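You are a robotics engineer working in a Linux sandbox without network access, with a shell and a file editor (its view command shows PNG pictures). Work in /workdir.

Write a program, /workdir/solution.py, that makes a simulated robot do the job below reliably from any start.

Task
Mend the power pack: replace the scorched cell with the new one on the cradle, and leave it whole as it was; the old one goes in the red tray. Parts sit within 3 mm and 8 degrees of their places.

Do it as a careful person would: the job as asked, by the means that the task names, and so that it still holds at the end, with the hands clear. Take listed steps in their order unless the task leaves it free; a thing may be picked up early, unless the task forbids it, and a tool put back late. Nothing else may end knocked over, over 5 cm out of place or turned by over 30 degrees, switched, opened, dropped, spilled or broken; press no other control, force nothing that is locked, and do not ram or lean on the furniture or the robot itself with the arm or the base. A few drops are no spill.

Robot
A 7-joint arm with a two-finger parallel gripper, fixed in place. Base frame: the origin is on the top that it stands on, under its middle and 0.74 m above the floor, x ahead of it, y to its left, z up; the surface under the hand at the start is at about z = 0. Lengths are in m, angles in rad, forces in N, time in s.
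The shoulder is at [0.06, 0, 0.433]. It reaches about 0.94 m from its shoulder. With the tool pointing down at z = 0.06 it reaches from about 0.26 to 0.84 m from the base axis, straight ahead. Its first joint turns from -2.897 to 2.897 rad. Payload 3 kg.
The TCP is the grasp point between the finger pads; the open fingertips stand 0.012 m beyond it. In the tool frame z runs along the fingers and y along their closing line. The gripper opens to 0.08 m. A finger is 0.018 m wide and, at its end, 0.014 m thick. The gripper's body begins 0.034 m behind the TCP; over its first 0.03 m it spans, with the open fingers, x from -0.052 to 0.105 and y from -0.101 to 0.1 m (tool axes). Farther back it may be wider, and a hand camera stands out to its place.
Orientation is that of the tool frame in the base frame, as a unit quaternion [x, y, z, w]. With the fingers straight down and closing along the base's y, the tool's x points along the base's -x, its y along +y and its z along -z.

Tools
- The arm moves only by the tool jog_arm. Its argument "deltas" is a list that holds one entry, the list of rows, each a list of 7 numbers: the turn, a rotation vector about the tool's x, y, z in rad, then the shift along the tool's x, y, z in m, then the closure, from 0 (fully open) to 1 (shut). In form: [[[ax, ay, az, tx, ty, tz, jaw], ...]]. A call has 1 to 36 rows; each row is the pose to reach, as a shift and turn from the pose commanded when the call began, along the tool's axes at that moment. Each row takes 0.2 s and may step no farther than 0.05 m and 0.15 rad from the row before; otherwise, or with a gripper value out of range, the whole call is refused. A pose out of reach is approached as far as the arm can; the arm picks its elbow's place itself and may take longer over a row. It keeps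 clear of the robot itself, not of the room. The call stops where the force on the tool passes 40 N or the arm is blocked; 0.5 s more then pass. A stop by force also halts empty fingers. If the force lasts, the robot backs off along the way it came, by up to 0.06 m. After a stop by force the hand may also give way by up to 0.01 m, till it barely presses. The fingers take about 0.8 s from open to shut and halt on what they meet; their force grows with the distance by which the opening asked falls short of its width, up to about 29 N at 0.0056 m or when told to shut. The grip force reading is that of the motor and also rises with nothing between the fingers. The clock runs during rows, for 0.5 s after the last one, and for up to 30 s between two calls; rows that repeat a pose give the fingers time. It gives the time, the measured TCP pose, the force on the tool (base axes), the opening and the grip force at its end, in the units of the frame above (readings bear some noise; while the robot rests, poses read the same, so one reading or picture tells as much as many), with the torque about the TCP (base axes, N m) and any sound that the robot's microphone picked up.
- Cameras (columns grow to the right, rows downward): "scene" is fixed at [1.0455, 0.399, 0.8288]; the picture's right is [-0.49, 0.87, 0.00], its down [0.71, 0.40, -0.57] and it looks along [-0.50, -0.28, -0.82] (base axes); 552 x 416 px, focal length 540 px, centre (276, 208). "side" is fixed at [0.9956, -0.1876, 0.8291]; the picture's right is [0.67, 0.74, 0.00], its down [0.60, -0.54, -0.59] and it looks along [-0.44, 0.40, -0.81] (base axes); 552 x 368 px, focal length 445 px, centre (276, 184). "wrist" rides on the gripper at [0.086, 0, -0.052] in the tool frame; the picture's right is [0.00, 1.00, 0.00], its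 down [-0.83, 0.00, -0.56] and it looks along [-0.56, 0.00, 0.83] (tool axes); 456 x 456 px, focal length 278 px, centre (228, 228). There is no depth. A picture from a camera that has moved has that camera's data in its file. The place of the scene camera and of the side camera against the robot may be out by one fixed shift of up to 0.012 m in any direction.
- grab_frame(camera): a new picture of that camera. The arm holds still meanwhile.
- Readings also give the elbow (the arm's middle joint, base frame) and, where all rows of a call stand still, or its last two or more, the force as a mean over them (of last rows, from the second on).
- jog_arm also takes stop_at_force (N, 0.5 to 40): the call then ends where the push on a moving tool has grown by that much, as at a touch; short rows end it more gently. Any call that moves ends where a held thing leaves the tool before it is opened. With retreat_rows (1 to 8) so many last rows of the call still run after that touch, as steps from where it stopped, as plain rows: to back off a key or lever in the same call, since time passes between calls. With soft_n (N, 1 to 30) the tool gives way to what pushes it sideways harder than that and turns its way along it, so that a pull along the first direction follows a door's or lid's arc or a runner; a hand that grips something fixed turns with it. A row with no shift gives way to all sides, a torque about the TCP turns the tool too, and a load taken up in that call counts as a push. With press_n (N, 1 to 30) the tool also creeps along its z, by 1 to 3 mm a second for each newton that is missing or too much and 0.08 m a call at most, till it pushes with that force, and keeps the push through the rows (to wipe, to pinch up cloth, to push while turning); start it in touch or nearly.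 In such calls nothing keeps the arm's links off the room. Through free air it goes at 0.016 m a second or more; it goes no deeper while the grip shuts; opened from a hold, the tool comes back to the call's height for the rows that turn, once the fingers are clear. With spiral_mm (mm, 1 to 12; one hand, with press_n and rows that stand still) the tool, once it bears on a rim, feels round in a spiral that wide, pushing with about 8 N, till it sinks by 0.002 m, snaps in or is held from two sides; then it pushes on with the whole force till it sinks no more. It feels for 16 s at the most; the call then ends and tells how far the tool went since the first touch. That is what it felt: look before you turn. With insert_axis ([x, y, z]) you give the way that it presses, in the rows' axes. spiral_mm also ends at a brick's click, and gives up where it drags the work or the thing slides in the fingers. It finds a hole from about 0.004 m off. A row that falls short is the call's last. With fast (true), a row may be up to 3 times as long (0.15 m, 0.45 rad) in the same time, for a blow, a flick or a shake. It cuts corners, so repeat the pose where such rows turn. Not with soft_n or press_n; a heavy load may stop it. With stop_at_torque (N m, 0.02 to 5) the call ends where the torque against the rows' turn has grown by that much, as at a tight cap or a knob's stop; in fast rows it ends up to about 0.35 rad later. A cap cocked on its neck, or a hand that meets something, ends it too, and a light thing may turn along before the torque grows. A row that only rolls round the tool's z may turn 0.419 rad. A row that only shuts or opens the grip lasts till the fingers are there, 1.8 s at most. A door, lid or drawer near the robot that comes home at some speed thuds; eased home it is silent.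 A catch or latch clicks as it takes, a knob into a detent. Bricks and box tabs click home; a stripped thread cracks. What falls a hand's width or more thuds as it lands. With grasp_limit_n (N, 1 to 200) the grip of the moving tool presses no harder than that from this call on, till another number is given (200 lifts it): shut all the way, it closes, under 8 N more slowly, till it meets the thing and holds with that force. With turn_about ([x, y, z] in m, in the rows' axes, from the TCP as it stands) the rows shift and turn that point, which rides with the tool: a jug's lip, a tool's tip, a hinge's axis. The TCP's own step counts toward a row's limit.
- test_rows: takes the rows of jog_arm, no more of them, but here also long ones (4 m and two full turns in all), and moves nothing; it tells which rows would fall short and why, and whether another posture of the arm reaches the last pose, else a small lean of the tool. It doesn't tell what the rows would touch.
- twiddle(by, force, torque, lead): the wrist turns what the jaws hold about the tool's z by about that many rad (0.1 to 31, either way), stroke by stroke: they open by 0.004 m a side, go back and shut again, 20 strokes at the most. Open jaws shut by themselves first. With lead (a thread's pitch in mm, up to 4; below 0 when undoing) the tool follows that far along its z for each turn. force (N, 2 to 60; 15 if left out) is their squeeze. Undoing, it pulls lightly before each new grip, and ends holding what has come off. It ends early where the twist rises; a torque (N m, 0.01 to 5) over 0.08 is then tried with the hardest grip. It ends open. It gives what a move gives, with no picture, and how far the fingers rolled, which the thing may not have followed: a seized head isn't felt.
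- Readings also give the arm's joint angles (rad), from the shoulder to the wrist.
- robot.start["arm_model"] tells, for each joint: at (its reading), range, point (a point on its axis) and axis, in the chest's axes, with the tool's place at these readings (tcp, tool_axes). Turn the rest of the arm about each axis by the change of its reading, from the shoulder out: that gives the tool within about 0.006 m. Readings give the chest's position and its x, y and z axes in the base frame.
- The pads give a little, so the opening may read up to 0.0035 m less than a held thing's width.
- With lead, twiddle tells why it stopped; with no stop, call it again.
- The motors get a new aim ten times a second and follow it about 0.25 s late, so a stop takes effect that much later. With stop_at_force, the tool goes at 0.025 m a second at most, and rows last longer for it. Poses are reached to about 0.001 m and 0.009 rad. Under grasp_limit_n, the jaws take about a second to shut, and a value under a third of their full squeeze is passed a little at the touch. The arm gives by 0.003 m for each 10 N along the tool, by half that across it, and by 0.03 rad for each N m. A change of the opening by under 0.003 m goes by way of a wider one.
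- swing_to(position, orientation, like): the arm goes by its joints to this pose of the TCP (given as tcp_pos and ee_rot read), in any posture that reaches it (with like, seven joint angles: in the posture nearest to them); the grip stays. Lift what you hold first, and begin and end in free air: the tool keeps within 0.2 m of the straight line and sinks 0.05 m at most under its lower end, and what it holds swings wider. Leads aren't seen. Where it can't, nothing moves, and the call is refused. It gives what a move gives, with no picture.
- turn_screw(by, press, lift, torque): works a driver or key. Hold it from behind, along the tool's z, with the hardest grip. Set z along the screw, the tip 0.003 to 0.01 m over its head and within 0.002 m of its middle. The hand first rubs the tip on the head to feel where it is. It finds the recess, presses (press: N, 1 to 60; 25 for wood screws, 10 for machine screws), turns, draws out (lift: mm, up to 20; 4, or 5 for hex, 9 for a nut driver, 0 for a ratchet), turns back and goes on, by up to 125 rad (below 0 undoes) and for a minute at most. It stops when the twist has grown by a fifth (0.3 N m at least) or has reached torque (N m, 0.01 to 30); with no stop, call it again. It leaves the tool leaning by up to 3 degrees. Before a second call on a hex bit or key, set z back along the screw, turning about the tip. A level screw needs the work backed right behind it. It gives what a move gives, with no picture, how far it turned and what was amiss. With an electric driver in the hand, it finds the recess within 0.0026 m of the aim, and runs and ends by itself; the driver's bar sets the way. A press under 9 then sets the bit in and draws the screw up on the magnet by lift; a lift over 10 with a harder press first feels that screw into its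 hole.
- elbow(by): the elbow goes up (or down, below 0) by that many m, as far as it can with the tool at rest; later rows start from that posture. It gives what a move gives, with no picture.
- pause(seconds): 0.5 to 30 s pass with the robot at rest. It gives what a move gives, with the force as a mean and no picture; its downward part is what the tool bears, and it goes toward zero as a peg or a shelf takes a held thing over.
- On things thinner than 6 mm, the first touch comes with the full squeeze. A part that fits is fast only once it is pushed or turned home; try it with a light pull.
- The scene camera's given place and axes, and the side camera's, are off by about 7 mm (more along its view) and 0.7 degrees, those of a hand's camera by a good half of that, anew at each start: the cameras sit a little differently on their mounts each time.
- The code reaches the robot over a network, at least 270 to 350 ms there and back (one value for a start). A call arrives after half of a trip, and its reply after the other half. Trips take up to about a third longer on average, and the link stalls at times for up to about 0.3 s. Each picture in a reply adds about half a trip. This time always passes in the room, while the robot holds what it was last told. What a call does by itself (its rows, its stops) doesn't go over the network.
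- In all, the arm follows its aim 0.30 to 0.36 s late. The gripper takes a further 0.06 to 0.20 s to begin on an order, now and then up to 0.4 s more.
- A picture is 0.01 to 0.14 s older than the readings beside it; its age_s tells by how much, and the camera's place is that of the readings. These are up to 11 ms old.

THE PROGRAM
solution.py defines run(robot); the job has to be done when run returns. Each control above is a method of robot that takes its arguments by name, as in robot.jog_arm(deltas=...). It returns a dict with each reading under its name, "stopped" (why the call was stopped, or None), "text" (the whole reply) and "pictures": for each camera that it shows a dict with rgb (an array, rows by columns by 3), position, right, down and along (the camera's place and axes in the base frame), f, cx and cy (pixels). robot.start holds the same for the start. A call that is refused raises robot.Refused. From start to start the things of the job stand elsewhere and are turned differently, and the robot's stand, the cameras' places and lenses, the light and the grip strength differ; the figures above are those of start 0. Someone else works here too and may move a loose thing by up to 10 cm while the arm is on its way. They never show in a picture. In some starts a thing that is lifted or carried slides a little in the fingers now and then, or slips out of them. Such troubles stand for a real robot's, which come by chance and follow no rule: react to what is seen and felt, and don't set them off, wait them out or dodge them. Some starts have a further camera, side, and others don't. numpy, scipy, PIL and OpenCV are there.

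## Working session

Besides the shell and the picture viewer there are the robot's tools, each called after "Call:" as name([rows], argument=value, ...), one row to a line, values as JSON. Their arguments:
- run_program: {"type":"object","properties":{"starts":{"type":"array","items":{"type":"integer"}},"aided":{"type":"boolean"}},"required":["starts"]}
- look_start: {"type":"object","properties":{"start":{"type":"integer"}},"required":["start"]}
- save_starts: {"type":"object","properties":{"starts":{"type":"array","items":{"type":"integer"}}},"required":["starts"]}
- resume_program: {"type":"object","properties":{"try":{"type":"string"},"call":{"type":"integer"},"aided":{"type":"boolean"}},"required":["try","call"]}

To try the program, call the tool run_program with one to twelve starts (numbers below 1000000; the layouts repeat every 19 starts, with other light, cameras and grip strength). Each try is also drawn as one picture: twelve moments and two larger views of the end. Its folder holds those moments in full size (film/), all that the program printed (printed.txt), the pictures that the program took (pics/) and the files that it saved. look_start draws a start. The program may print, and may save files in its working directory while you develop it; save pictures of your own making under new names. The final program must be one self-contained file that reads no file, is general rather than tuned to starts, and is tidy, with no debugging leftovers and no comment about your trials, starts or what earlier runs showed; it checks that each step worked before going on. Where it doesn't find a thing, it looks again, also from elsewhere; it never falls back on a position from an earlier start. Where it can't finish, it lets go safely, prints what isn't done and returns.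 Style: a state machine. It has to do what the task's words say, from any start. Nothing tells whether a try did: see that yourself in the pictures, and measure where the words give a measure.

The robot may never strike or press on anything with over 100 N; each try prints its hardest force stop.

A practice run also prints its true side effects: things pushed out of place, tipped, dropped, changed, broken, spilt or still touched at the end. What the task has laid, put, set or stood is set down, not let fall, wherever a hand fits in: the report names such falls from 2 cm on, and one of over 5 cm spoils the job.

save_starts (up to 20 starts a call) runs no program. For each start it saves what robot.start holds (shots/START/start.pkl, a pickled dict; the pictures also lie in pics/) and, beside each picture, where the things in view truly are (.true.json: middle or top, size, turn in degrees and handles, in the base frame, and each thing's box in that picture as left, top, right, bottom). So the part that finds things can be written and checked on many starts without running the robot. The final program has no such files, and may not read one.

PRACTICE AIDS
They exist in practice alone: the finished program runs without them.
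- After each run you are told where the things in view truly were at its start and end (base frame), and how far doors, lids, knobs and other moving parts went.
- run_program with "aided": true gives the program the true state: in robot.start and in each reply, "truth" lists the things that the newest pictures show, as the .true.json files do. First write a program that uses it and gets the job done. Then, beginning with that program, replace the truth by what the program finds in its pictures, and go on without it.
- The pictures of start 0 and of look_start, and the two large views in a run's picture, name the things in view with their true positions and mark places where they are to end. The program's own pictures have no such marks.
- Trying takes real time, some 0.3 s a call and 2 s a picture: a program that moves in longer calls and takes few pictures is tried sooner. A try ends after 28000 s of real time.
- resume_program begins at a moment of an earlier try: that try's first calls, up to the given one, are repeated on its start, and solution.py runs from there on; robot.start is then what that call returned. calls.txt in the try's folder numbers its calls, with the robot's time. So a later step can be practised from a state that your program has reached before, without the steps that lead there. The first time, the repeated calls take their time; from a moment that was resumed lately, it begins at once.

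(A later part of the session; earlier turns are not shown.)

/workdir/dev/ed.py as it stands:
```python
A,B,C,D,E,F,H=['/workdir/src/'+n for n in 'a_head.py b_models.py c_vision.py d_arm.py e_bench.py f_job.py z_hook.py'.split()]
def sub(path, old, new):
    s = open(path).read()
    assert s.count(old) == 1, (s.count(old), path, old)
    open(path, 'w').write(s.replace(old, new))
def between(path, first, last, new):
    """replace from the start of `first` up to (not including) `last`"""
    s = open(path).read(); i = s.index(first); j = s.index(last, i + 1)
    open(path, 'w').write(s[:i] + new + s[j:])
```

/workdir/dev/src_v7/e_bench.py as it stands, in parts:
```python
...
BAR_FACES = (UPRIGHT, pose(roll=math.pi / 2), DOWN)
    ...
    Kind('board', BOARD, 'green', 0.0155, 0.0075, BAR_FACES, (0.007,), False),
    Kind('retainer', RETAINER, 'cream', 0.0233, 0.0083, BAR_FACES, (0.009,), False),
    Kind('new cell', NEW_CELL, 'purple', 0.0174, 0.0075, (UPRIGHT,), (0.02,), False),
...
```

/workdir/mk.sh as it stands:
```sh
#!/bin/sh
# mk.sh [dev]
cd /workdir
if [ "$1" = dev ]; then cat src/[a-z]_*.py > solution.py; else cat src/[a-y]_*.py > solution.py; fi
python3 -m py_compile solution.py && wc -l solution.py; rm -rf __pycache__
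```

Call:
run_program(starts=[144,145,146,147,148,149,150,151,152,153,154,155], aided=true)

```text
start 144: the program ran to its end; ended at 388 s after 215 calls; force stops 0; side effects: none; picture: runs/057_start144/film.png
truly, at the start (base frame, m): cell middle [0.43, 0.086, 0.009], turned -68.0 degrees; battery cover middle [0.435, 0.201, 0.032], turned -135.0 degrees; scrap top [0.644, 0.41, 0.004], turned -135.0 degrees; red tray middle [0.644, 0.41, 0.011], turned -135.0 degrees; leaflet middle [0.613, -0.029, 0.133], turned -148.0 degrees
truly, at the end (base frame, m): cell middle [0.46, 0.226, 0.024], turned -135.0 degrees; battery cover middle [0.435, 0.201, 0.032], turned -135.0 degrees; scorched cell middle [0.649, 0.412, 0.013], turned -145.0 degrees; scrap top [0.644, 0.41, 0.004], turned -135.0 degrees; cradle middle [0.226, 0.014, 0.008], turned -135.0 degrees; leaflet middle [0.613, -0.029, 0.133], turned -148.0 degrees; red tray middle [0.644, 0.41, 0.011], turned -135.0 degrees
388 The pack is mended.
END t 388.3 calls 210 pics 53 setbacks 0

start 145: the program ran to its end; ended at 355 s after 202 calls; force stops 0; side effects: none; picture: runs/057_start145/film.png
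truly, at the start (base frame, m): cell middle [0.461, 0.341, 0.009], turned -66.0 degrees; battery cover middle [0.47, 0.166, 0.032], turned -135.0 degrees; scrap top [0.679, 0.375, 0.004], turned -135.0 degrees; leaflet middle [0.628, -0.046, 0.133], turned -136.0 degrees; red tray middle [0.679, 0.375, 0.011], turned -135.0 degrees; cradle middle [0.262, -0.021, 0.008], turned -135.0 degrees
truly, at the end (base frame, m): cell middle [0.495, 0.192, 0.024], turned -135.0 degrees; battery cover middle [0.47, 0.166, 0.032], turned -135.0 degrees; scorched cell middle [0.691, 0.378, 0.013], turned -149.0 degrees; scrap top [0.679, 0.375, 0.004], turned -135.0 degrees; cradle middle [0.262, -0.021, 0.008], turned -135.0 degrees; leaflet middle [0.628, -0.046, 0.133], turned -136.0 degrees; red tray middle [0.679, 0.375, 0.011], turned -135.0 degrees
354 The pack is mended.
END t 354.4 calls 199 pics 53 setbacks 0

start 146: the program ran to its end; ended at 372 s after 197 calls; force stops 0; side effects: none; picture: runs/057_start146/film.png
truly, at the start (base frame, m): cell middle [0.139, 0.496, 0.009], turned -12.0 degrees; battery cover middle [0.329, 0.378, 0.032], turned -135.0 degrees; scrap top [0.537, 0.587, 0.004], turned -135.0 degrees; cradle middle [0.12, 0.191, 0.008], turned -135.0 degrees
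truly, at the end (base frame, m): cell middle [0.353, 0.404, 0.024], turned -135.0 degrees; battery cover middle [0.329, 0.378, 0.032], turned -135.0 degrees; scorched cell middle [0.542, 0.594, 0.013], turned -130.0 degrees; scrap top [0.537, 0.587, 0.004], turned -135.0 degrees; leaflet middle [0.465, 0.193, 0.133], turned -152.0 degrees; cradle middle [0.12, 0.191, 0.008], turned -135.0 degrees; red tray middle [0.537, 0.587, 0.011], turned -135.0 degrees
372 The pack is mended.
END t 371.8 calls 196 pics 53 setbacks 0

start 147: the program ran to its end; ended at 383 s after 206 calls; force stops 0; side effects: none; picture: runs/057_start147/film.png
truly, at the start (base frame, m): cell middle [0.279, 0.386, 0.009], turned 97.0 degrees; battery cover middle [0.165, 0.5, 0.032], turned -90.0 degrees; scrap top [0.165, 0.795, 0.004], turned -90.0 degrees; leaflet middle [0.468, 0.552, 0.133], turned -98.0 degrees; cradle middle [0.15, 0.22, 0.008], turned -90.0 degrees
truly, at the end (base frame, m): cell middle [0.166, 0.535, 0.024], turned -90.0 degrees; battery cover middle [0.165, 0.5, 0.032], turned -90.0 degrees; scorched cell middle [0.166, 0.786, 0.013], turned -98.0 degrees; scrap top [0.165, 0.795, 0.004], turned -90.0 degrees; cradle middle [0.15, 0.22, 0.008], turned -90.0 degrees; leaflet middle [0.468, 0.552, 0.133], turned -98.0 degrees; red tray middle [0.165, 0.795, 0.011], turned -90.0 degrees
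382 The pack is mended.
END t 382.4 calls 205 pics 53 setbacks 0

start 148: the simulator could not run this start; take another

start 149: the program ran to its end; ended at 423 s after 238 calls; force stops 1, the hardest at 40 N; side effects: none; picture: runs/057_start149/film.png
truly, at the start (base frame, m): cell middle [0.149, 0.494, 0.009], turned -71.0 degrees; battery cover middle [0.258, 0.378, 0.032], turned -135.0 degrees; scrap top [0.467, 0.587, 0.004], turned -135.0 degrees; leaflet middle [0.351, 0.16, 0.133], turned -122.0 degrees
truly, at the end (base frame, m): cell middle [0.283, 0.403, 0.024], turned -135.0 degrees; battery cover middle [0.258, 0.378, 0.032], turned -135.0 degrees; scorched cell middle [0.472, 0.59, 0.013], turned -125.0 degrees; scrap top [0.467, 0.587, 0.004], turned -135.0 degrees; leaflet middle [0.351, 0.16, 0.133], turned -122.0 degrees; cradle middle [0.05, 0.191, 0.008], turned -135.0 degrees; red tray middle [0.467, 0.587, 0.011], turned -135.0 degrees
422 The pack is mended.
END t 422.5 calls 226 pics 57 setbacks 1 1x clip needs a better grip

start 150: the program ran to its end; ended at 424 s after 227 calls; force stops 0; side effects: none; picture: runs/057_start150/film.png
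truly, at the start (base frame, m): cell middle [0.402, -0.011, 0.009], turned 39.0 degrees; battery cover middle [0.47, 0.166, 0.032], turned -135.0 degrees; scrap top [0.679, 0.375, 0.004], turned -135.0 degrees; red tray middle [0.679, 0.375, 0.011], turned -135.0 degrees
truly, at the end (base frame, m): battery cover middle [0.47, 0.166, 0.032], turned -135.0 degrees; scorched cell middle [0.687, 0.38, 0.013], turned -149.0 degrees; scrap top [0.679, 0.375, 0.004], turned -135.0 degrees; cradle middle [0.262, -0.021, 0.008], turned -135.0 degrees; leaflet middle [0.613, -0.108, 0.133], turned -119.0 degrees; red tray middle [0.679, 0.375, 0.011], turned -135.0 degrees
424 The pack is mended.
END t 423.7 calls 227 pics 60 setbacks 1 1x new cell needs a better grip

start 151: the program ran to its end; ended at 379 s after 204 calls; force stops 0; side effects: none; picture: runs/057_start151/film.png
truly, at the start (base frame, m): cell middle [0.331, 0.295, 0.009], turned 42.0 degrees; battery cover middle [0.435, 0.272, 0.032], turned -135.0 degrees; scrap top [0.644, 0.481, 0.004], turned -135.0 degrees; leaflet middle [0.709, 0.143, 0.133], turned -140.0 degrees; red tray middle [0.644, 0.481, 0.011], turned -135.0 degrees
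truly, at the end (base frame, m): cell middle [0.46, 0.297, 0.024], turned -135.0 degrees; battery cover middle [0.435, 0.272, 0.032], turned -135.0 degrees; scorched cell middle [0.654, 0.481, 0.013], turned -141.0 degrees; scrap top [0.644, 0.481, 0.004], turned -135.0 degrees; cradle middle [0.226, 0.085, 0.008], turned -135.0 degrees; leaflet middle [0.709, 0.143, 0.133], turned -140.0 degrees; red tray middle [0.644, 0.481, 0.011], turned -135.0 degrees
379 The pack is mended.
END t 378.6 calls 203 pics 53 setbacks 0

start 152: the program ran to its end; ended at 377 s after 196 calls; force stops 0; side effects: none; picture: runs/057_start152/film.png
truly, at the start (base frame, m): cell middle [0.318, -0.06, 0.009], turned 108.0 degrees; battery cover middle [0.5, 0.135, 0.032], turned 180.0 degrees; scrap top [0.795, 0.135, 0.004], turned 180.0 degrees; cradle middle [0.22, 0.15, 0.008], turned 180.0 degrees
truly, at the end (base frame, m): cell middle [0.535, 0.136, 0.024], turned 180.0 degrees; battery cover middle [0.5, 0.135, 0.032], turned 180.0 degrees; scorched cell middle [0.8, 0.137, 0.013], turned -169.0 degrees; scrap top [0.795, 0.135, 0.004], turned 180.0 degrees; cradle middle [0.22, 0.15, 0.008], turned 180.0 degrees; leaflet middle [0.583, -0.181, 0.133], turned 174.0 degrees; red tray middle [0.795, 0.135, 0.011], turned 180.0 degrees
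377 The pack is mended.
END t 376.6 calls 194 pics 53 setbacks 0

start 153: the program ran to its end; ended at 419 s after 230 calls; force stops 0; side effects: none; picture: runs/057_start153/film.png
truly, at the start (base frame, m): cell middle [0.294, -0.036, 0.009], turned 114.0 degrees; battery cover middle [0.5, 0.135, 0.032], turned 180.0 degrees; scrap top [0.795, 0.135, 0.004], turned 180.0 degrees; leaflet middle [0.595, -0.168, 0.133], turned -167.0 degrees; cradle middle [0.22, 0.15, 0.008], turned 180.0 degrees; red tray middle [0.795, 0.135, 0.011], turned 180.0 degrees
truly, at the end (base frame, m): cell middle [0.536, 0.135, 0.024], turned 180.0 degrees; battery cover middle [0.5, 0.135, 0.032], turned -180.0 degrees; scorched cell middle [0.805, 0.133, 0.013], turned -170.0 degrees; scrap top [0.795, 0.135, 0.004], turned -180.0 degrees; cradle middle [0.22, 0.15, 0.008], turned 180.0 degrees; leaflet middle [0.595, -0.168, 0.133], turned -167.0 degrees; red tray middle [0.795, 0.135, 0.011], turned -180.0 degrees
300 clip lies (133.5 -148.2 11.0 | 0 0 -1) tilt 0
418 The pack is mended.
END t 418.5 calls 227 pics 60 setbacks 0

start 154: the program ran to its end; ended at 513 s after 277 calls; force stops 0; side effects: none; picture: runs/057_start154/film.png
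truly, at the start (base frame, m): cell middle [0.235, 0.039, 0.009], turned 73.0 degrees; battery cover middle [0.435, 0.131, 0.032], turned -135.0 degrees; scrap top [0.644, 0.339, 0.004], turned -135.0 degrees; leaflet middle [0.686, -0.019, 0.133], turned -125.0 degrees; tape measure middle [0.431, -0.403, 0.033], turned -160.0 degrees; cradle middle [0.226, -0.057, 0.008], turned -135.0 degrees
truly, at the end (base frame, m): cell middle [0.46, 0.155, 0.024], turned -135.0 degrees; battery cover middle [0.435, 0.131, 0.032], turned -135.0 degrees; scorched cell middle [0.652, 0.338, 0.013], turned -150.0 degrees; scrap top [0.644, 0.339, 0.004], turned -135.0 degrees; cradle middle [0.226, -0.057, 0.008], turned -135.0 degrees; leaflet middle [0.686, -0.019, 0.133], turned -125.0 degrees; red tray middle [0.644, 0.339, 0.011], turned -135.0 degrees
146 clip lies (55.8 -118.1 11.0 | 0 0 0) tilt 0
513 The pack is mended.
END t 512.7 calls 262 pics 68 setbacks 2 1x part left fingers; 1x new cell needs a better grip

start 155: the program ran to its end; ended at 434 s after 242 calls; force stops 0; side effects: none; picture: runs/057_start155/film.png
truly, at the start (base frame, m): cell middle [0.251, 0.265, 0.009], turned 140.0 degrees; battery cover middle [0.506, 0.201, 0.032], turned -135.0 degrees; scrap top [0.714, 0.41, 0.004], turned -135.0 degrees; cradle middle [0.297, 0.014, 0.008], turned -135.0 degrees
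truly, at the end (base frame, m): cell middle [0.53, 0.227, 0.024], turned -135.0 degrees; battery cover middle [0.506, 0.201, 0.032], turned -135.0 degrees; scorched cell middle [0.709, 0.405, 0.013], turned -148.0 degrees; scrap top [0.714, 0.41, 0.004], turned -135.0 degrees; cradle middle [0.297, 0.014, 0.008], turned -135.0 degrees; leaflet middle [0.688, 0.018, 0.133], turned -134.0 degrees; red tray middle [0.714, 0.41, 0.011], turned -135.0 degrees
341 clip lies (-76.2 -69.7 11.0 | 0 0 1) tilt 0
434 The pack is mended.
END t 434.3 calls 239 pics 65 setbacks 2 1x part left fingers; 1x clip needs a better grip
```

```bash
cd /workdir; grep -B8 -A16 "passed its limit" runs/057_start149/log.txt | cut -c1-190; echo; grep -A2 "verify" runs/057_start150/log.txt | grep -E "verify|fit" | cut -c1-170; echo;  grep -B12 -A3 "better grip" runs/057_start155/log.txt | cut -c1-190; ls runs/057_start148 2>&1
```

```text
 235.1 c114 insert new cell seat
      fit#36 0.94 moved[0.3 -0.0 -0.7 -0.1 -8.7 -0.6] (-32.9 1.0 47.3 | -1 -11 0) true-est[-0.5 -0.1 -0.4 yaw 0.1 tilt 5]
      touch 8 at -0.5 0.1 4.4 from goal
 247.3 c123 verify new cell seat
      fit#37 0.84 moved[0.4 0.7 0.7 -0.0 -7.6 0.4] (-34.3 0.7 24.7 | -0 -8 0) true-est[-1.2 -0.5 -0.8 yaw 0.0 tilt 2]
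 249.6 c125 locate retainer seat
      fit#38 0.84 moved[0.3 0.0 0.0 0.0 0.0 0.2] (-9.8 -79.9 4.5 | 0 0 -3) true-est[-0.9 0.2 1.4 yaw 0.2 tilt 0]
 253.3 c127 grasp retainer seat
      STOP call 130 t 260.5: stopped in row 1: the force on the tool passed its limit at 40 N (the readings are from after the st w 0.0231
      held 0.2 -0.0 -7.9 -0.0 -1.9 0.0 w 0.0231
 260.5 c130 lift retainer seat
      fit#39 0.76 moved[-0.0 -0.3 0.4 0.4 -15.6 -0.7] (-9.7 -79.5 24.1 | 1 -16 -7) true-est[-0.3 0.5 1.8 yaw 0.5 tilt 0]
 262.1 c132 carry retainer seat
 265.9 c133 insert retainer seat
      fit#40 0.77 moved[-0.6 0.0 0.5 1.5 23.5 2.4] (-1.1 -0.1 45.3 | 1 26 -1) true-est[-0.4 0.3 0.6 yaw 0.1 tilt 1]
      touch 8 at -0.2 -0.6 4.3 from goal
 274.0 c139 verify retainer seat
      fit#41 0.95 moved[0.9 -0.5 1.2 -0.0 5.9 -1.2] (0.9 -0.5 32.7 | -0 6 -1) true-est[-1.1 0.7 0.2 yaw 0.1 tilt 0]
      fit#41 0.90 moved[0.4 0.0 1.4 0.0 0.0 -3.4] (1.3 -0.5 42.4 | 0 0 -5) true-est[-1.5 0.7 -9.6 yaw 0.3 tilt 0]
 276.7 c141 locate clip seat
      test_rows short row 2 (row 2: the arm would meet the robot's body; short by 0.004 m and 0.0 rad; no clear posture reaches the last pose from here; it does with the tool turned by [-0.1
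      test_rows short None
      fit#42 0.75 moved[0.9 0.3 0.0 0.0 0.0 -1.1] (71.8 -140.0 11.5 | 0 0 6) true-est[-1.0 0.3 -0.6 yaw -0.3 tilt 0]
 281.3 c143 grasp clip seat
      test_rows short row 2 (row 2: the arm would meet the robot's body; short by 0.005 m and 0.0 rad; no clear posture reaches the last pose from here; it does with the tool turned by [-0.1

 282.6 c141 verify new cell seat
      fit#44 0.86 moved[0.6 0.7 2.5 0.0 -7.9 1.7] (-34.1 0.7 26.5 | 0 -8 2) true-est[-1.9 0.2 -2.5 yaw -0.0 tilt 7]
 308.2 c156 verify retainer seat
      fit#48 0.89 moved[0.3 0.4 1.8 -0.0 0.7 -1.3] (0.3 0.4 33.3 | -0 1 -1) true-est[-0.9 0.5 -0.3 yaw 0.1 tilt 0]
      fit#48 0.83 moved[-1.2 -0.0 0.7 0.0 0.0 -1.0] (-0.9 0.3 41.7 | 0 0 -2) true-est[0.3 0.6 -8.7 yaw 0.2 tilt 0]
 343.3 c178 verify clip seat
      fit#52 0.84 moved[0.0 0.2 1.5 0.0 -3.1 -6.0] (106.5 0.2 28.0 | 0 -3 -6) true-est[-0.4 0.0 -1.0 yaw 0.4 tilt 0]
 385.3 c206 verify clip seat
      fit#56 0.87 moved[0.2 -0.1 1.7 0.0 -0.5 0.3] (-106.3 -0.1 28.2 | 0 -1 0) true-est[-0.4 0.9 -1.2 yaw 1.0 tilt 0]
 419.0 c224 verify cover seat
      fit#60 0.99 moved[0.9 -0.1 -0.0 -0.0 3.1 -0.1] (0.9 -0.1 32.0 | -0 3 -0) true-est[-0.8 0.3 0.0 yaw 0.1 tilt 0]

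      fit#53 0.75 moved[-1.8 2.9 0.8 -13.5 -49.2 526.6] (-78.7 -69.7 12.3 | -68 40 -3135) true-est[-1.2 0.2 -1.2 yaw 179.7 tilt 0]
      fit#53 0.77 moved[-0.2 3.7 0.9 -7.7 -37.5 6.7] (-78.6 -70.0 12.4 | -59 12 -3132) true-est[-1.1 -0.1 -1.3 yaw 179.5 tilt 0]
      fit#53 0.76 moved[1.6 3.2 0.8 -26.5 -36.8 -516.9] (-78.7 -69.8 12.3 | -66 25 -3132) true-est[-1.2 0.1 -1.2 yaw 179.5 tilt 0]
      fit#53 0.75 moved[1.8 -2.9 0.7 19.0 53.4 525.5] (-78.8 -69.6 12.2 | 32 46 5) true-est[1.2 -0.3 -1.2 yaw -0.2 tilt 0]
NOTE clip lies (-76.2 -69.7 11.0 | 0 0 1) tilt 0 [0.0, 0.023] -> next_step true-est[1.1 0.1 -0.4 yaw -0.5 tilt 0]
 341.0 c186 locate clip seat
      fit#54 0.77 moved[0.3 0.9 0.0 0.0 0.0 -0.4] (-78.3 -69.1 11.5 | 0 0 9) true-est[0.8 -0.8 -0.4 yaw -0.4 tilt 0]
 347.6 c188 grasp clip seat
      held 0.2 -0.0 -7.1 3.5 3.5 1570.8 w 0.0167
 355.4 c191 lift clip seat
      fit#55 0.61 moved[-0.4 -0.2 1.2 -1.2 -0.1 0.6] (-78.9 -70.0 32.2 | -2 3 15) true-est[0.6 -0.7 -1.2 yaw 0.2 tilt 1]
 358.3 c194 carry clip seat
Setback: the clip needs a better grip.
 358.3 c194 recover clip aside
 358.3 c194 lift clip aside
      fit#56 0.61 moved[-0.0 -0.1 0.1 -0.4 -0.0 0.7] (-79.2 -70.5 33.0 | 3 4 8) true-est[0.2 -0.8 -0.9 yaw 0.6 tilt 1]
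ls: cannot access 'runs/057_start148': No such file or directory
```

```bash
cd /workdir; awk '$2>252 && $2<263' runs/057_start149/calls.txt; awk '$2>354 && $2<364' runs/056_start140/calls.txt; cat > dev/inject.py <<'E'
def _main(j, r):
    s = r.start
    def show(tag, o): _print(tag, o['tcp_pos'], o['ee_rot'], o['ft_force'], o['width'], o['stopped'] and o['stopped'][:200])
    show('start', s)
    c = 1 - s['width'] / 0.08
    show('pause', r.pause(seconds=0.5))
    show('close', r.jog_arm(deltas=[[[0,0,0,0,0,0,1]]*3]))
    for dz in (-0.001, 0.0003, 0.0003, 0.0003, 0.0003, 0.0003, 0.0003):
        o = r.jog_arm(deltas=[[[0,0,0,0,0,dz,c]]*4]); show('open', o)
        show('   close', r.jog_arm(deltas=[[[0,0,0,0,0,0,1]]*3]))
E
```

```text
128 253.3 s jog_arm
129 253.6 s grab_frame
130 257.1 s jog_arm
131 259.2 s jog_arm
132 260.5 s jog_arm
133 262.1 s jog_arm
134 262.5 s grab_frame
176 355.1 s jog_arm
177 355.4 s grab_frame
178 359.1 s jog_arm
179 361.2 s jog_arm
180 362.5 s jog_arm
```

Call:
resume_program(try="057_start149", call=131)

```text
start 149: the program ran to its end; ended at 289 s after 17 calls; force stops 3, the hardest at 40 N; side effects: none; picture: runs/058_start149/film.png
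truly, at the start (base frame, m): cell middle [0.149, 0.494, 0.009], turned -71.0 degrees; battery cover middle [0.258, 0.378, 0.032], turned -135.0 degrees; scrap top [0.467, 0.587, 0.004], turned -135.0 degrees; leaflet middle [0.351, 0.16, 0.133], turned -122.0 degrees
truly, at the end (base frame, m): cell middle [0.333, 0.454, 0.024], turned -135.0 degrees; cell middle [0.283, 0.403, 0.024], turned -135.0 degrees; cell middle [0.183, 0.303, 0.024], turned -135.0 degrees; cell retainer middle [0.207, 0.445, 0.006], turned -135.0 degrees; protection board middle [0.207, 0.446, 0.014], turned -135.0 degrees; steel clip middle [0.223, 0.54, 0.011], turned -135.0 degrees; battery cover middle [0.097, 0.571, 0.017], turned -135.0 degrees; scorched cell middle [0.472, 0.59, 0.013], turned -125.0 degrees; scrap top [0.467, 0.587, 0.004], turned -135.0 degrees; cradle middle [0.05, 0.191, 0.008], turned -135.0 degrees; red tray middle [0.467, 0.587, 0.011], turned -135.0 degrees; leaflet middle [0.351, 0.16, 0.133], turned -122.0 degrees
start [0.2087, 0.4414, 0.0125] [-0.38, 0.925, -0.001, 0.001] [0.5, -0.6, 1.8] 0.0411 None
pause [0.2086, 0.4414, 0.0125] [-0.38, 0.925, 0.0, 0.002] [-0.3, 0.2, 0.8] 0.0411 None
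close [0.209, 0.4416, 0.0125] [-0.379, 0.926, 0.001, 0.001] [2.2, 0.0, 2.4] 0.0233 None
open [0.2085, 0.4409, 0.0125] [-0.379, 0.926, 0.001, 0.0] [0.7, 0.6, 1.2] 0.0333 stopped in row 2: the force on the tool passed its limit at 40 N (the readings are from after the stop); the commanded pose is now the measured one
   close [0.2086, 0.4409, 0.0125] [-0.379, 0.926, 0.0, 0.001] [0.4, 0.3, 0.6] 0.0231 None
open [0.2085, 0.4409, 0.0125] [-0.379, 0.926, 0.0, 0.001] [-0.6, -0.4, 0.4] 0.0412 None
   close [0.2086, 0.4409, 0.0125] [-0.379, 0.926, 0.0, 0.001] [0.2, 0.4, -0.6] 0.0232 None
open [0.2086, 0.4409, 0.0125] [-0.379, 0.926, 0.0, 0.001] [0.0, -0.8, 0.4] 0.0411 None
   close [0.2087, 0.441, 0.0125] [-0.379, 0.926, 0.0, 0.001] [1.2, -0.4, 2.1] 0.0233 None
open [0.2083, 0.4411, 0.0125] [-0.378, 0.926, -0.001, 0.0] [-0.7, 1.4, 0.8] 0.0298 stopped in row 1: the force on the tool passed its limit at 40 N (the readings are from after the stop); the commanded pose is now the measured one
   close [0.2078, 0.4411, 0.0127] [-0.378, 0.926, 0.0, 0.0] [-1.6, 0.8, 0.6] 0.0235 None
open [0.208, 0.4414, 0.0124] [-0.377, 0.926, 0.0, 0.0] [-1.2, 0.5, 2.1] 0.0413 None
   close [0.2089, 0.4407, 0.0125] [-0.377, 0.926, 0.0, -0.001] [-0.6, -0.9, 0.2] 0.0232 None
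open [0.208, 0.4415, 0.0123] [-0.377, 0.926, 0.0, 0.0] [-0.3, -0.4, 1.9] 0.0409 None
   close [0.2082, 0.4416, 0.0124] [-0.376, 0.927, 0.001, 0.0] [0.0, 0.4, 3.7] 0.0233 None
open [0.208, 0.4414, 0.0123] [-0.38, 0.925, 0.0, 0.0] [-1.5, -1.0, 4.2] 0.0411 None
   close [0.208, 0.4405, 0.0125] [-0.381, 0.925, 0.0, 0.0] [-0.6, 0.0, -0.4] 0.0325 stopped in row 1: the force on the tool passed its limit at 40 N (the readings are from after the stop); the commanded pose is now the measured one
END t 288.6 calls 16 pics 0 setbacks 0
```

```bash
cd /workdir/dev; python3 - <<'E'
from ed import *
sub(E, "0.0233, 0.0083, BAR_FACES", "0.0233, 0.0093, BAR_FACES")
E
cd ..; echo "exec(open('/workdir/dev/inj_base.py').read(), globals())" > dev/inject.py; ./mk.sh dev; cat src/c_vision.py
```

```text
1777 solution.py


# ------------------------------------------------------------------------------------------ vision

RANDOM = np.random.default_rng(0)
HAND_CAMERA = pose(0.0864, 0, -0.052, pitch=-0.5973) @ pose(yaw=math.pi / 2)    # in the tool's frame


class Camera:
    """What is learnt about a camera: how it sits on its mount, and the table's colour in it."""

    def __init__(self):
        self.mount = np.eye(4)
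        self.table = None

    def table_tone(self, tone, relearn):
        """The table is the warmest of the common pale colours; its brightness drifts with exposure."""
        pixels = tone[::3, ::3].reshape(-1, 3)
        pixels = pixels[pixels[:, 0] > 4.1]
        if relearn or self.table is None:
            pale = pixels[abs(pixels[:, 2] - 0.05) < 0.07]
            tints = np.arange(-0.2, 0.6, 0.01)
            counts = (abs(pale[:, 1, None] - tints) < 0.025).sum(0)
            tint = max(t for i, t in enumerate(tints)
                       if counts[i] >= max(counts[max(0, i - 5):i + 6].max(), 0.25 * counts.max()))
            near = pale[abs(pale[:, 1] - tint) < 0.03]
            self.table = np.median(near, 0) if len(near) else np.array([4.9, 0.2, 0.05])
        near = pixels[(abs(pixels[:, 1:] - self.table[1:]) < 0.04).all(1)]
        if len(near) > 1000:
            self.table[0] = np.median(near[:, 0])
        return self.table


class View:
    """One picture. With an opening it is the hand camera's, and the fingers hide a part of it."""

    def __init__(self, picture, camera, opening=None, relearn=False):
        self.camera, self.opening = camera, opening
        self.given = frame_of(picture['position'], [picture[axis] for axis in ('right', 'down', 'along')])
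        self.tool = self.given @ inv(HAND_CAMERA)
        self.focal, self.centre = picture['f'], np.array([picture['cx'], picture['cy']]) - 0.5
        rgb = cv2.GaussianBlur(np.asarray(picture['rgb'], 'f4'), (0, 0), 0.7)
        opponents = np.array([[1 / 3, 1, -0.5], [1 / 3, 0, 1], [1 / 3, -1, -0.5]], 'f4')
        self.contrast = rgb @ opponents * np.float32([1, 1.5, 1.5])
        tone = np.log(rgb + 6) @ opponents
        self.tone = (tone - camera.table_tone(tone, relearn)).astype('f4')
        self.size = np.array(rgb.shape[1::-1])
        self.likenesses = {}

    @property
    def eye(self):
        return self.given @ self.camera.mount

    def likeness(self, material):
        if material not in self.likenesses:
            self.likenesses[material] = MATERIALS[material](*cv2.split(self.tone))
        return self.likenesses[material]

    def clutter(self, gap):
        """Where there is more than plain table: another colour or a sharp edge, with small gaps filled in."""
        light = self.contrast[..., 0]
        edges = ramp(cv2.morphologyEx(light, cv2.MORPH_GRADIENT, np.ones((3, 3))) / (light + 40), 0.12, 0.18)
        return cv2.morphologyEx(np.maximum(1 - self.likeness('table'), edges), cv2.MORPH_CLOSE, np.ones((gap, gap)))

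    def project(self, points, eye=None):
        local = apply(inv(self.eye if eye is None else eye), points)
        return local[..., :2] / np.maximum(local[..., 2:], 1e-4) * self.focal + self.centre

    def shows(self, points):
        """Which points lie in the picture and not behind a finger."""
        pixels = self.project(points)
        inside = ((pixels > 3) & (pixels < self.size - 4)).all(1)
        if self.opening is not None:
            to_tool = inv(self.tool)
            inside[inside] = ~hidden((to_tool @ self.eye)[:3, 3], apply(to_tool, points[inside]),
                                     finger_boxes(self.opening))
        return inside

    def read(self, image, points):
        """An image's values at points in the room; NaN where the picture doesn't show them."""
        column, row = np.clip(self.project(points).round(), 0, self.size - 1).astype(int).T
        return np.where(self.shows(points), image[row, column], np.nan)


def sample(image, pixels):
    flat = pixels.reshape(len(pixels), -1, 2).astype('f4')
    values = cv2.remap(image, flat, None, cv2.INTER_LINEAR, borderMode=cv2.BORDER_REPLICATE)
    return values.reshape(pixels.shape[:-1] + image.shape[2:])


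def visible_edges(view, shape, place, blockers):
    eye = (inv(place) @ view.eye)[:3, 3]
    rays = eye - shape.edges['point']
    facing = np.einsum('nfk,nk->nf', shape.edges['faces'], rays) > 0
    edges = shape.edges[(facing[:, 0] != facing[:, 1]) | (facing.all(1) & shape.edges['crease'])]
    points = apply(place, edges['point'])
    clear = view.shows(points) & ~hidden(eye, edges['point'], shape.boxes)
    for other, where in blockers:
        to_other = inv(where)
        clear &= ~hidden((to_other @ view.eye)[:3, 3], apply(to_other, points), other.boxes)
    return edges[clear]


def edge_candidates(view, edges, pixels, normals, reach, keep=8):
    """The strongest steps of colour on lines across the edges: their offsets and weights."""
    offsets = np.arange(-reach - 1.5, reach + 1.6, 0.5)
    lines = pixels[:, None] + offsets[:, None] * normals[:, None]
    sideways = np.linspace(-2, 2, 5)[:, None] * (normals[:, ::-1] * (1, -1))[:, None]
    profile = sample(view.contrast, lines[:, :, None] + sideways[:, None]).mean(2)
    step = norm(profile[:, 4:] - profile[:, :-4], axis=2)
    before, middle, after = step[:, :-2], step[:, 1:-1], step[:, 2:]
    strength = middle / (profile[:, 3:-3, 0] + 40)
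    weights = ramp(strength, 0.02, 0.06) * strength / (strength + 0.06)
    weights *= (middle > before) & (middle >= after)
    for material in np.unique(edges['material']):
        rows = edges['material'] == material
        inward = lines[rows, 3:-3] - 2 * normals[rows, None]
        weights[rows] *= 0.35 + 0.65 * sample(view.likeness(material), inward)
    peaks = offsets[3:-3] + 0.25 * (before - after) / np.minimum(before - 2 * middle + after, -1e-6)
    best = np.argsort(-weights, 1)[:, :keep]
    return np.take_along_axis(peaks, best, 1), np.take_along_axis(weights, best, 1)


def best_offset(slopes, peaks, weights, shares):
    """Anneal a swarm of corrections towards the one that lays the most samples on edges."""
    swarm = RANDOM.uniform(-1, 1, (5000, slopes.shape[1])).astype('f4')
    swarm[0] = 0
    travel = norm(slopes, axis=1)
    reach = math.ceil(abs(peaks[weights > 0]).max(initial=0)) + 4
    offsets = np.arange(-reach, reach + 0.1, 0.5, dtype='f4')
    for scale in (1 / 8, 1 / 14, 1 / 24, 1 / 40):
        slack = np.maximum(travel * scale, 1.0)[:, None, None]
        fits = (weights[:, None] * np.exp(-0.5 * ((offsets[:, None] - peaks[:, None]) / slack) ** 2))
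        fits = (fits.max(2) * shares[:, None]).astype('f4')
        columns = np.clip(swarm @ slopes.T.astype('f4') * 2 + 2 * reach + 0.5, 0, 4 * reach).astype(int)
        scores = fits[np.arange(len(fits)), columns].sum(1) - 0.3 * (swarm ** 2).sum(1)
        elite = swarm[np.argsort(-scores)[:40]]
        kin = np.repeat(elite, 40, 0) + RANDOM.normal(0, 1.2 * scale, (1600, slopes.shape[1]))
        kin[np.arange(0, 1600, 4), RANDOM.integers(0, slopes.shape[1], 400)] = RANDOM.uniform(-1, 1, 400)
        swarm = np.vstack([elite, kin]).astype('f4')
    return elite[0].astype(float)


Fit = namedtuple('Fit', 'pose support mount')


def align(views, shape, guess, spread, blockers=(), axes=None):
    """Move a shape from the guess until its edges lie on those in the views.

    spread limits the shift and turn along the axes (the shape's own if none are given); six more
    numbers free the camera's mount as well. support is the share of the edges that were found.
    """
    spread = np.r_[spread, np.zeros(12 - len(spread))]
    basis = np.diag(spread)[spread > 0]
    axes = guess if axes is None else axes
    state, support = np.zeros(len(basis)), 0.0

    def arrange(values):
        shift = values @ basis
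        return axes @ pose(*shift[:6]) @ inv(axes) @ guess, pose(*shift[6:])

    for wide in (True, False, False):
        place, mount = arrange(state)
        nudged = [arrange(state + 0.01 * unit) for unit in np.eye(len(basis))]
        found = []
        for view in views:
            edges = visible_edges(view, shape, place, blockers)
            if not len(edges):
                continue

            def draw(points, where=place, seat=mount):
                return view.project(apply(where, points), view.eye @ seat)

            pixels = draw(edges['point'])
            spans = (draw(edges['point'] + 0.01 * edges['span']) - pixels) * 100
            lengths = norm(spans, axis=1) + 1e-9
            normals = spans[:, ::-1] * (1, -1) / lengths[:, None]
            outward = draw(edges['point'] + 1e-4 * edges['faces'].sum(1)) - pixels
            normals[(outward * normals).sum(1) < 0] *= -1
            slopes = np.column_stack([((draw(edges['point'], *other) - pixels) * normals).sum(1) * 100
                                      for other in nudged])
            reach = int(np.clip(1.2 * norm(slopes, axis=1).max(), 5, 70)) if wide else 5
            found.append((slopes, *edge_candidates(view, edges, pixels, normals, reach),
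                          np.minimum(lengths / 6, 1)))
        if sum(len(f[0]) for f in found) < 10:
            return Fit(guess, 0.0, np.eye(4))
        slopes, peaks, weights, shares = (np.concatenate(column) for column in zip(*found))
        step = best_offset(slopes, peaks, weights, shares) if wide else np.zeros(len(basis))
        rows = np.arange(len(peaks))
        for slack in (2.0, 1.5, 1.0, 1.0, 1.0):
            pull = weights * np.exp(-0.5 * ((peaks - (slopes @ step)[:, None]) / slack) ** 2)
            match = pull.argmax(1)
            weighted = slopes.T * pull[rows, match] * shares
            step = np.linalg.solve(weighted @ slopes + np.eye(len(step)),
                                   weighted @ peaks[rows, match] - state)
        state = state + step
        support = shares @ ramp(pull[rows, match], 0.1, 0.4) / shares.sum()
    place, mount = arrange(state)
    return Fit(place, support, mount)


class Ground:
    """A square map of the table, about a frame's origin and along its axes."""

    def __init__(self, frame, reach, step):
        self.frame, self.step = at_height(level(frame), 0), step
        self.half = round(reach / step)
        ticks = np.arange(-self.half, self.half + 1) * step
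        self.shape = len(ticks), len(ticks)
        x, y = np.meshgrid(ticks, ticks)
        self.points = apply(self.frame, np.c_[x.ravel(), y.ravel(), np.zeros(x.size)])

    def evidence(self, views, material, height):
        """How much each place at this height looks like the material, on average over the views."""
        layers = np.array([v.read(v.likeness(material), self.points + (0, 0, height)) for v in views])
        return (np.nansum(layers, 0) / np.maximum(np.isfinite(layers).sum(0), 1)).reshape(self.shape)

    def covered(self, views, gap):
        """How surely each place is hidden by something in all the views that show it."""
        layers = np.array([v.read(v.clutter(gap), self.points + (0, 0, 0.006)) for v in views])
        return np.nan_to_num(np.fmin.reduce(layers) * (np.isfinite(layers).sum(0) > 1)).reshape(self.shape)

    def cells(self, points):
        cells = apply(inv(self.frame), points)[:, :2] / self.step + self.half
        return np.clip(cells.round(), 0, 2 * self.half).astype(int).T

    def lookup(self, layer, points):
        column, row = self.cells(points)
        return layer[row, column]

    def rectangles(self, inside, outside, size, gap, count=1):
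        """The best (score, pose) of rectangles filled with one map and ringed, past a gap, by another."""
        def sums(image, length, width):
            kernel = tuple(2 * round(side / self.step / 2) + 1 for side in (length, width))
            return cv2.boxFilter(image, -1, kernel, normalize=False), kernel[0] * kernel[1]

        length, width = size
        rim = 2 * gap + max(0.016, 3 * self.step)
        best, turns = np.zeros(self.shape, 'f4'), np.zeros(self.shape)
        for turn in np.arange(0, 180, np.clip(30 * width / length, 3, 15)):
            rotate = cv2.getRotationMatrix2D((self.half, self.half), turn, 1)
            core, area = sums(cv2.warpAffine(inside.astype('f4'), rotate, self.shape), length, width)
            around = cv2.warpAffine(outside.astype('f4'), rotate, self.shape)
            inner, inner_area = sums(around, length + 2 * gap, width + 2 * gap)
            outer, outer_area = sums(around, length + rim, width + rim)
            score = core / area * (outer - inner) / (outer_area - inner_area)
            score = cv2.warpAffine(score, cv2.invertAffineTransform(rotate), self.shape)
            turns[score > best] = math.radians(turn)
            best = np.maximum(best, score)
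        results = []
        for _ in range(count):
            row, column = np.unravel_index(best.argmax(), self.shape)
            spot = pose((column - self.half) * self.step, (row - self.half) * self.step,
                        yaw=turns[row, column])
            results.append((float(best[row, column]), self.frame @ spot))
            cv2.circle(best, (int(column), int(row)), round(max(width, length / 3) / self.step), 0, -1)
        return results
```

Call:
run_program(starts=[156,157,158,159,160,161,162,163,164,165,166,167], aided=true)

```text
start 156: the program ran to its end; ended at 385 s after 208 calls; force stops 0; side effects: none; picture: runs/059_start156/film.png
truly, at the start (base frame, m): cell middle [0.42, 0.375, 0.009], turned -8.0 degrees; battery cover middle [0.47, 0.166, 0.032], turned -135.0 degrees; scrap top [0.679, 0.375, 0.004], turned -135.0 degrees; leaflet middle [0.679, -0.049, 0.133], turned -128.0 degrees; tape measure middle [0.467, -0.368, 0.033], turned -160.0 degrees; cradle middle [0.262, -0.021, 0.008], turned -135.0 degrees
truly, at the end (base frame, m): cell middle [0.495, 0.191, 0.024], turned -135.0 degrees; battery cover middle [0.47, 0.166, 0.032], turned -135.0 degrees; scorched cell middle [0.686, 0.373, 0.013], turned -149.0 degrees; scrap top [0.679, 0.375, 0.004], turned -135.0 degrees; cradle middle [0.262, -0.021, 0.008], turned -135.0 degrees; leaflet middle [0.679, -0.049, 0.133], turned -128.0 degrees; red tray middle [0.679, 0.375, 0.011], turned -135.0 degrees
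385 The pack is mended.
END t 384.9 calls 208 pics 53 setbacks 0

start 157: the program ran to its end; ended at 502 s after 277 calls; force stops 0; side effects: none; picture: runs/059_start157/film.png
truly, at the start (base frame, m): cell middle [0.273, -0.139, 0.013], turned 152.0 degrees; battery cover middle [0.435, 0.131, 0.032], turned -135.0 degrees; scrap top [0.643, 0.339, 0.004], turned -135.0 degrees; leaflet middle [0.678, -0.105, 0.133], turned -139.0 degrees; cradle middle [0.228, -0.096, 0.008], turned -96.0 degrees; tape measure middle [0.431, -0.403, 0.033], turned -160.0 degrees
truly, at the end (base frame, m): cell middle [0.46, 0.156, 0.024], turned -135.0 degrees; battery cover middle [0.435, 0.131, 0.032], turned -135.0 degrees; scorched cell middle [0.657, 0.344, 0.013], turned -150.0 degrees; scrap top [0.643, 0.339, 0.004], turned -135.0 degrees; cradle middle [0.228, -0.096, 0.008], turned -96.0 degrees; leaflet middle [0.678, -0.105, 0.133], turned -139.0 degrees; red tray middle [0.643, 0.339, 0.011], turned -135.0 degrees
381 clip lies (43.7 -158.1 11.0 | 0 0 0) tilt 0
501 The pack is mended.
END t 501.4 calls 265 pics 67 setbacks 2 1x fingers did not close on clip; 1x clip needs a better grip

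start 158: the program ran to its end; ended at 395 s after 220 calls; force stops 0; side effects: none; picture: runs/059_start158/film.png
truly, at the start (base frame, m): cell middle [0.256, 0.27, 0.009], turned -60.0 degrees; battery cover middle [0.506, 0.202, 0.032], turned -135.0 degrees; scrap top [0.714, 0.41, 0.004], turned -135.0 degrees; tape measure middle [0.502, -0.332, 0.033], turned -160.0 degrees; leaflet middle [0.683, -0.005, 0.133], turned -115.0 degrees; cradle middle [0.297, 0.014, 0.008], turned -135.0 degrees
truly, at the end (base frame, m): cell middle [0.53, 0.227, 0.024], turned -135.0 degrees; battery cover middle [0.506, 0.202, 0.032], turned -135.0 degrees; scorched cell middle [0.712, 0.402, 0.013], turned -148.0 degrees; scrap top [0.714, 0.41, 0.004], turned -135.0 degrees; cradle middle [0.297, 0.014, 0.008], turned -135.0 degrees; leaflet middle [0.683, -0.005, 0.133], turned -115.0 degrees; red tray middle [0.714, 0.41, 0.011], turned -135.0 degrees
395 The pack is mended.
END t 394.6 calls 219 pics 53 setbacks 0

start 159: the program ran to its end; ended at 509 s after 266 calls; force stops 0; side effects: none; picture: runs/059_start159/film.png
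truly, at the start (base frame, m): cell middle [-0.042, 0.377, 0.009], turned -32.0 degrees; battery cover middle [0.115, 0.45, 0.032], turned -90.0 degrees; scrap top [0.115, 0.745, 0.004], turned -90.0 degrees; leaflet middle [0.353, 0.408, 0.133], turned -80.0 degrees; tape measure middle [0.49, 0.07, 0.033], turned -115.0 degrees; cradle middle [0.1, 0.17, 0.008], turned -90.0 degrees
truly, at the end (base frame, m): cell middle [0.115, 0.485, 0.024], turned -90.0 degrees; battery cover middle [0.115, 0.45, 0.032], turned -90.0 degrees; scorched cell middle [0.121, 0.754, 0.013], turned -94.0 degrees; scrap top [0.115, 0.745, 0.004], turned -90.0 degrees; leaflet middle [0.353, 0.408, 0.133], turned -80.0 degrees; cradle middle [0.1, 0.17, 0.008], turned -90.0 degrees; red tray middle [0.115, 0.745, 0.011], turned -90.0 degrees
279 new cell lies (151.3 -165.2 9.0 | 0 0 53) tilt 179
508 The pack is mended.
END t 508.5 calls 265 pics 70 setbacks 2 1x fingers did not close on new cell; 1x new cell needs a better grip

start 160: the program ran to its end; ended at 386 s after 217 calls; force stops 0; side effects: none; picture: runs/059_start160/film.png
truly, at the start (base frame, m): cell middle [0.123, 0.344, 0.009], turned -39.0 degrees; battery cover middle [0.329, 0.378, 0.032], turned -135.0 degrees; scrap top [0.537, 0.587, 0.004], turned -135.0 degrees; cradle middle [0.12, 0.191, 0.008], turned -135.0 degrees
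truly, at the end (base frame, m): cell middle [0.353, 0.403, 0.024], turned -135.0 degrees; battery cover middle [0.329, 0.378, 0.032], turned -135.0 degrees; scorched cell middle [0.541, 0.595, 0.013], turned -129.0 degrees; scrap top [0.537, 0.587, 0.004], turned -135.0 degrees; cradle middle [0.12, 0.191, 0.008], turned -135.0 degrees; leaflet middle [0.568, 0.165, 0.133], turned -124.0 degrees; red tray middle [0.537, 0.587, 0.011], turned -135.0 degrees
386 The pack is mended.
END t 386.1 calls 216 pics 53 setbacks 0

start 161: the program ran to its end; ended at 513 s after 290 calls; force stops 0; side effects: none; picture: runs/059_start161/film.png
truly, at the start (base frame, m): cell middle [0.293, 0.204, 0.009], turned 127.0 degrees; battery cover middle [0.47, 0.166, 0.032], turned -135.0 degrees; scrap top [0.679, 0.375, 0.004], turned -135.0 degrees
truly, at the end (base frame, m): cell middle [0.495, 0.191, 0.024], turned -135.0 degrees; battery cover middle [0.47, 0.166, 0.032], turned -135.0 degrees; scorched cell middle [0.684, 0.377, 0.013], turned -149.0 degrees; scrap top [0.679, 0.375, 0.004], turned -135.0 degrees; leaflet middle [0.633, 0.026, 0.133], turned -145.0 degrees; cradle middle [0.262, -0.021, 0.008], turned -135.0 degrees; red tray middle [0.679, 0.375, 0.011], turned -135.0 degrees
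282 new cell lies (176.8 -139.0 9.0 | 0 0 72) tilt 173
513 The pack is mended.
END t 512.9 calls 286 pics 63 setbacks 1 1x fingers did not close on new cell

start 162: the program ran to its end; ended at 372 s after 211 calls; force stops 0; side effects: none; picture: runs/059_start162/film.png
truly, at the start (base frame, m): cell middle [0.488, 0.064, 0.009], turned -130.0 degrees; battery cover middle [0.5, 0.135, 0.032], turned 180.0 degrees; scrap top [0.795, 0.135, 0.004], turned 180.0 degrees; leaflet middle [0.528, -0.182, 0.133], turned 178.0 degrees; tape measure middle [0.12, -0.24, 0.033], turned 155.0 degrees
truly, at the end (base frame, m): cell middle [0.535, 0.135, 0.024], turned -180.0 degrees; battery cover middle [0.5, 0.135, 0.032], turned 180.0 degrees; scorched cell middle [0.8, 0.132, 0.013], turned -169.0 degrees; scrap top [0.795, 0.135, 0.004], turned -180.0 degrees; cradle middle [0.22, 0.15, 0.008], turned 180.0 degrees; leaflet middle [0.528, -0.182, 0.133], turned 178.0 degrees; red tray middle [0.795, 0.135, 0.011], turned -180.0 degrees
371 The pack is mended.
END t 371.4 calls 211 pics 53 setbacks 0

start 163: the program ran to its end; ended at 358 s after 200 calls; force stops 0; side effects: none; picture: runs/059_start163/film.png
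truly, at the start (base frame, m): cell middle [0.43, 0.086, 0.009], turned -68.0 degrees; battery cover middle [0.435, 0.201, 0.032], turned -135.0 degrees; scrap top [0.644, 0.41, 0.004], turned -135.0 degrees; leaflet middle [0.613, -0.029, 0.133], turned -148.0 degrees; cradle middle [0.226, 0.014, 0.008], turned -135.0 degrees
truly, at the end (base frame, m): cell middle [0.459, 0.227, 0.024], turned -135.0 degrees; battery cover middle [0.435, 0.201, 0.032], turned -135.0 degrees; scorched cell middle [0.651, 0.408, 0.013], turned -145.0 degrees; scrap top [0.644, 0.41, 0.004], turned -135.0 degrees; cradle middle [0.226, 0.014, 0.008], turned -135.0 degrees; leaflet middle [0.613, -0.029, 0.133], turned -148.0 degrees; red tray middle [0.644, 0.41, 0.011], turned -135.0 degrees
358 The pack is mended.
END t 358.0 calls 195 pics 53 setbacks 0

start 164: the program ran to its end; ended at 402 s after 225 calls; force stops 0; side effects: none; picture: runs/059_start164/film.png
truly, at the start (base frame, m): cell middle [0.461, 0.341, 0.009], turned -66.0 degrees; battery cover middle [0.47, 0.166, 0.032], turned -135.0 degrees; scrap top [0.679, 0.375, 0.004], turned -135.0 degrees; leaflet middle [0.628, -0.046, 0.133], turned -136.0 degrees; cradle middle [0.262, -0.021, 0.008], turned -135.0 degrees; red tray middle [0.679, 0.375, 0.011], turned -135.0 degrees
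truly, at the end (base frame, m): cell middle [0.495, 0.19, 0.024], turned -135.0 degrees; battery cover middle [0.47, 0.166, 0.032], turned -135.0 degrees; scorched cell middle [0.687, 0.372, 0.013], turned -149.0 degrees; scrap top [0.679, 0.375, 0.004], turned -135.0 degrees; cradle middle [0.262, -0.021, 0.008], turned -135.0 degrees; leaflet middle [0.628, -0.046, 0.133], turned -136.0 degrees; red tray middle [0.679, 0.375, 0.011], turned -135.0 degrees
402 The pack is mended.
END t 401.7 calls 222 pics 53 setbacks 0

start 165: the program ran to its end; ended at 385 s after 200 calls; force stops 0; side effects: none; picture: runs/059_start165/film.png
truly, at the start (base frame, m): cell middle [0.139, 0.496, 0.009], turned -12.0 degrees; battery cover middle [0.329, 0.378, 0.032], turned -135.0 degrees; scrap top [0.538, 0.587, 0.004], turned -135.0 degrees
truly, at the end (base frame, m): cell middle [0.354, 0.403, 0.024], turned -135.0 degrees; battery cover middle [0.329, 0.378, 0.032], turned -135.0 degrees; scorched cell middle [0.546, 0.585, 0.013], turned -130.0 degrees; scrap top [0.538, 0.587, 0.004], turned -135.0 degrees; leaflet middle [0.465, 0.193, 0.133], turned -152.0 degrees; cradle middle [0.12, 0.191, 0.008], turned -135.0 degrees; red tray middle [0.538, 0.587, 0.011], turned -135.0 degrees
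385 The pack is mended.
END t 385.2 calls 199 pics 53 setbacks 0

start 166: the program ran to its end; ended at 457 s after 233 calls; force stops 0; side effects: none; picture: runs/059_start166/film.png
truly, at the start (base frame, m): cell middle [0.279, 0.386, 0.009], turned 97.0 degrees; battery cover middle [0.165, 0.5, 0.032], turned -90.0 degrees; scrap top [0.165, 0.795, 0.004], turned -90.0 degrees; cradle middle [0.15, 0.22, 0.008], turned -90.0 degrees
truly, at the end (base frame, m): cell middle [0.165, 0.536, 0.024], turned -90.0 degrees; battery cover middle [0.165, 0.5, 0.032], turned -90.0 degrees; scorched cell middle [0.167, 0.784, 0.013], turned -98.0 degrees; scrap top [0.165, 0.795, 0.004], turned -90.0 degrees; cradle middle [0.15, 0.22, 0.008], turned -90.0 degrees; leaflet middle [0.467, 0.552, 0.133], turned -98.0 degrees; red tray middle [0.165, 0.795, 0.011], turned -90.0 degrees
93 cover lies (-14.2 -165.9 17.0 | 0 0 -19) tilt 0
456 The pack is mended.
END t 456.4 calls 232 pics 61 setbacks 1 1x part left fingers

start 167: the program ran to its end; ended at 982 s after 494 calls; force stops 2, the hardest at 40 N; side effects: none; picture: runs/059_start167/film.png
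truly, at the start (base frame, m): cell middle [0.233, 0.142, 0.009], turned -29.0 degrees; battery cover middle [0.47, 0.166, 0.032], turned -135.0 degrees; scrap top [0.679, 0.375, 0.004], turned -135.0 degrees; leaflet middle [0.587, -0.075, 0.133], turned -147.0 degrees; cradle middle [0.262, -0.021, 0.008], turned -135.0 degrees
truly, at the end (base frame, m): cell middle [0.495, 0.19, 0.024], turned -135.0 degrees; battery cover middle [0.47, 0.166, 0.032], turned -135.0 degrees; scorched cell middle [0.689, 0.383, 0.013], turned -149.0 degrees; scrap top [0.679, 0.375, 0.004], turned -135.0 degrees; cradle middle [0.262, -0.021, 0.008], turned -135.0 degrees; leaflet middle [0.603, -0.101, 0.133], turned -148.0 degrees; red tray middle [0.679, 0.375, 0.011], turned -135.0 degrees
390 scorched cell lies (38.5 137.0 9.0 | 0 0 -785) tilt 71
648 new cell lies (113.6 -128.8 9.0 | 0 0 2846) tilt 44
862 clip lies (-3.1 -99.9 11.0 | 0 0 -296) tilt 0
982 The pack is mended.
END t 981.5 calls 490 pics 142 setbacks 12 1x scorched cell is not in fingers; 3x part left fingers; 2x arm did not get through; 2x fingers met something over scorched cell; 2x new cell needs a better grip; 1x fingers did not close on clip; 1x clip needs a better grip
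```

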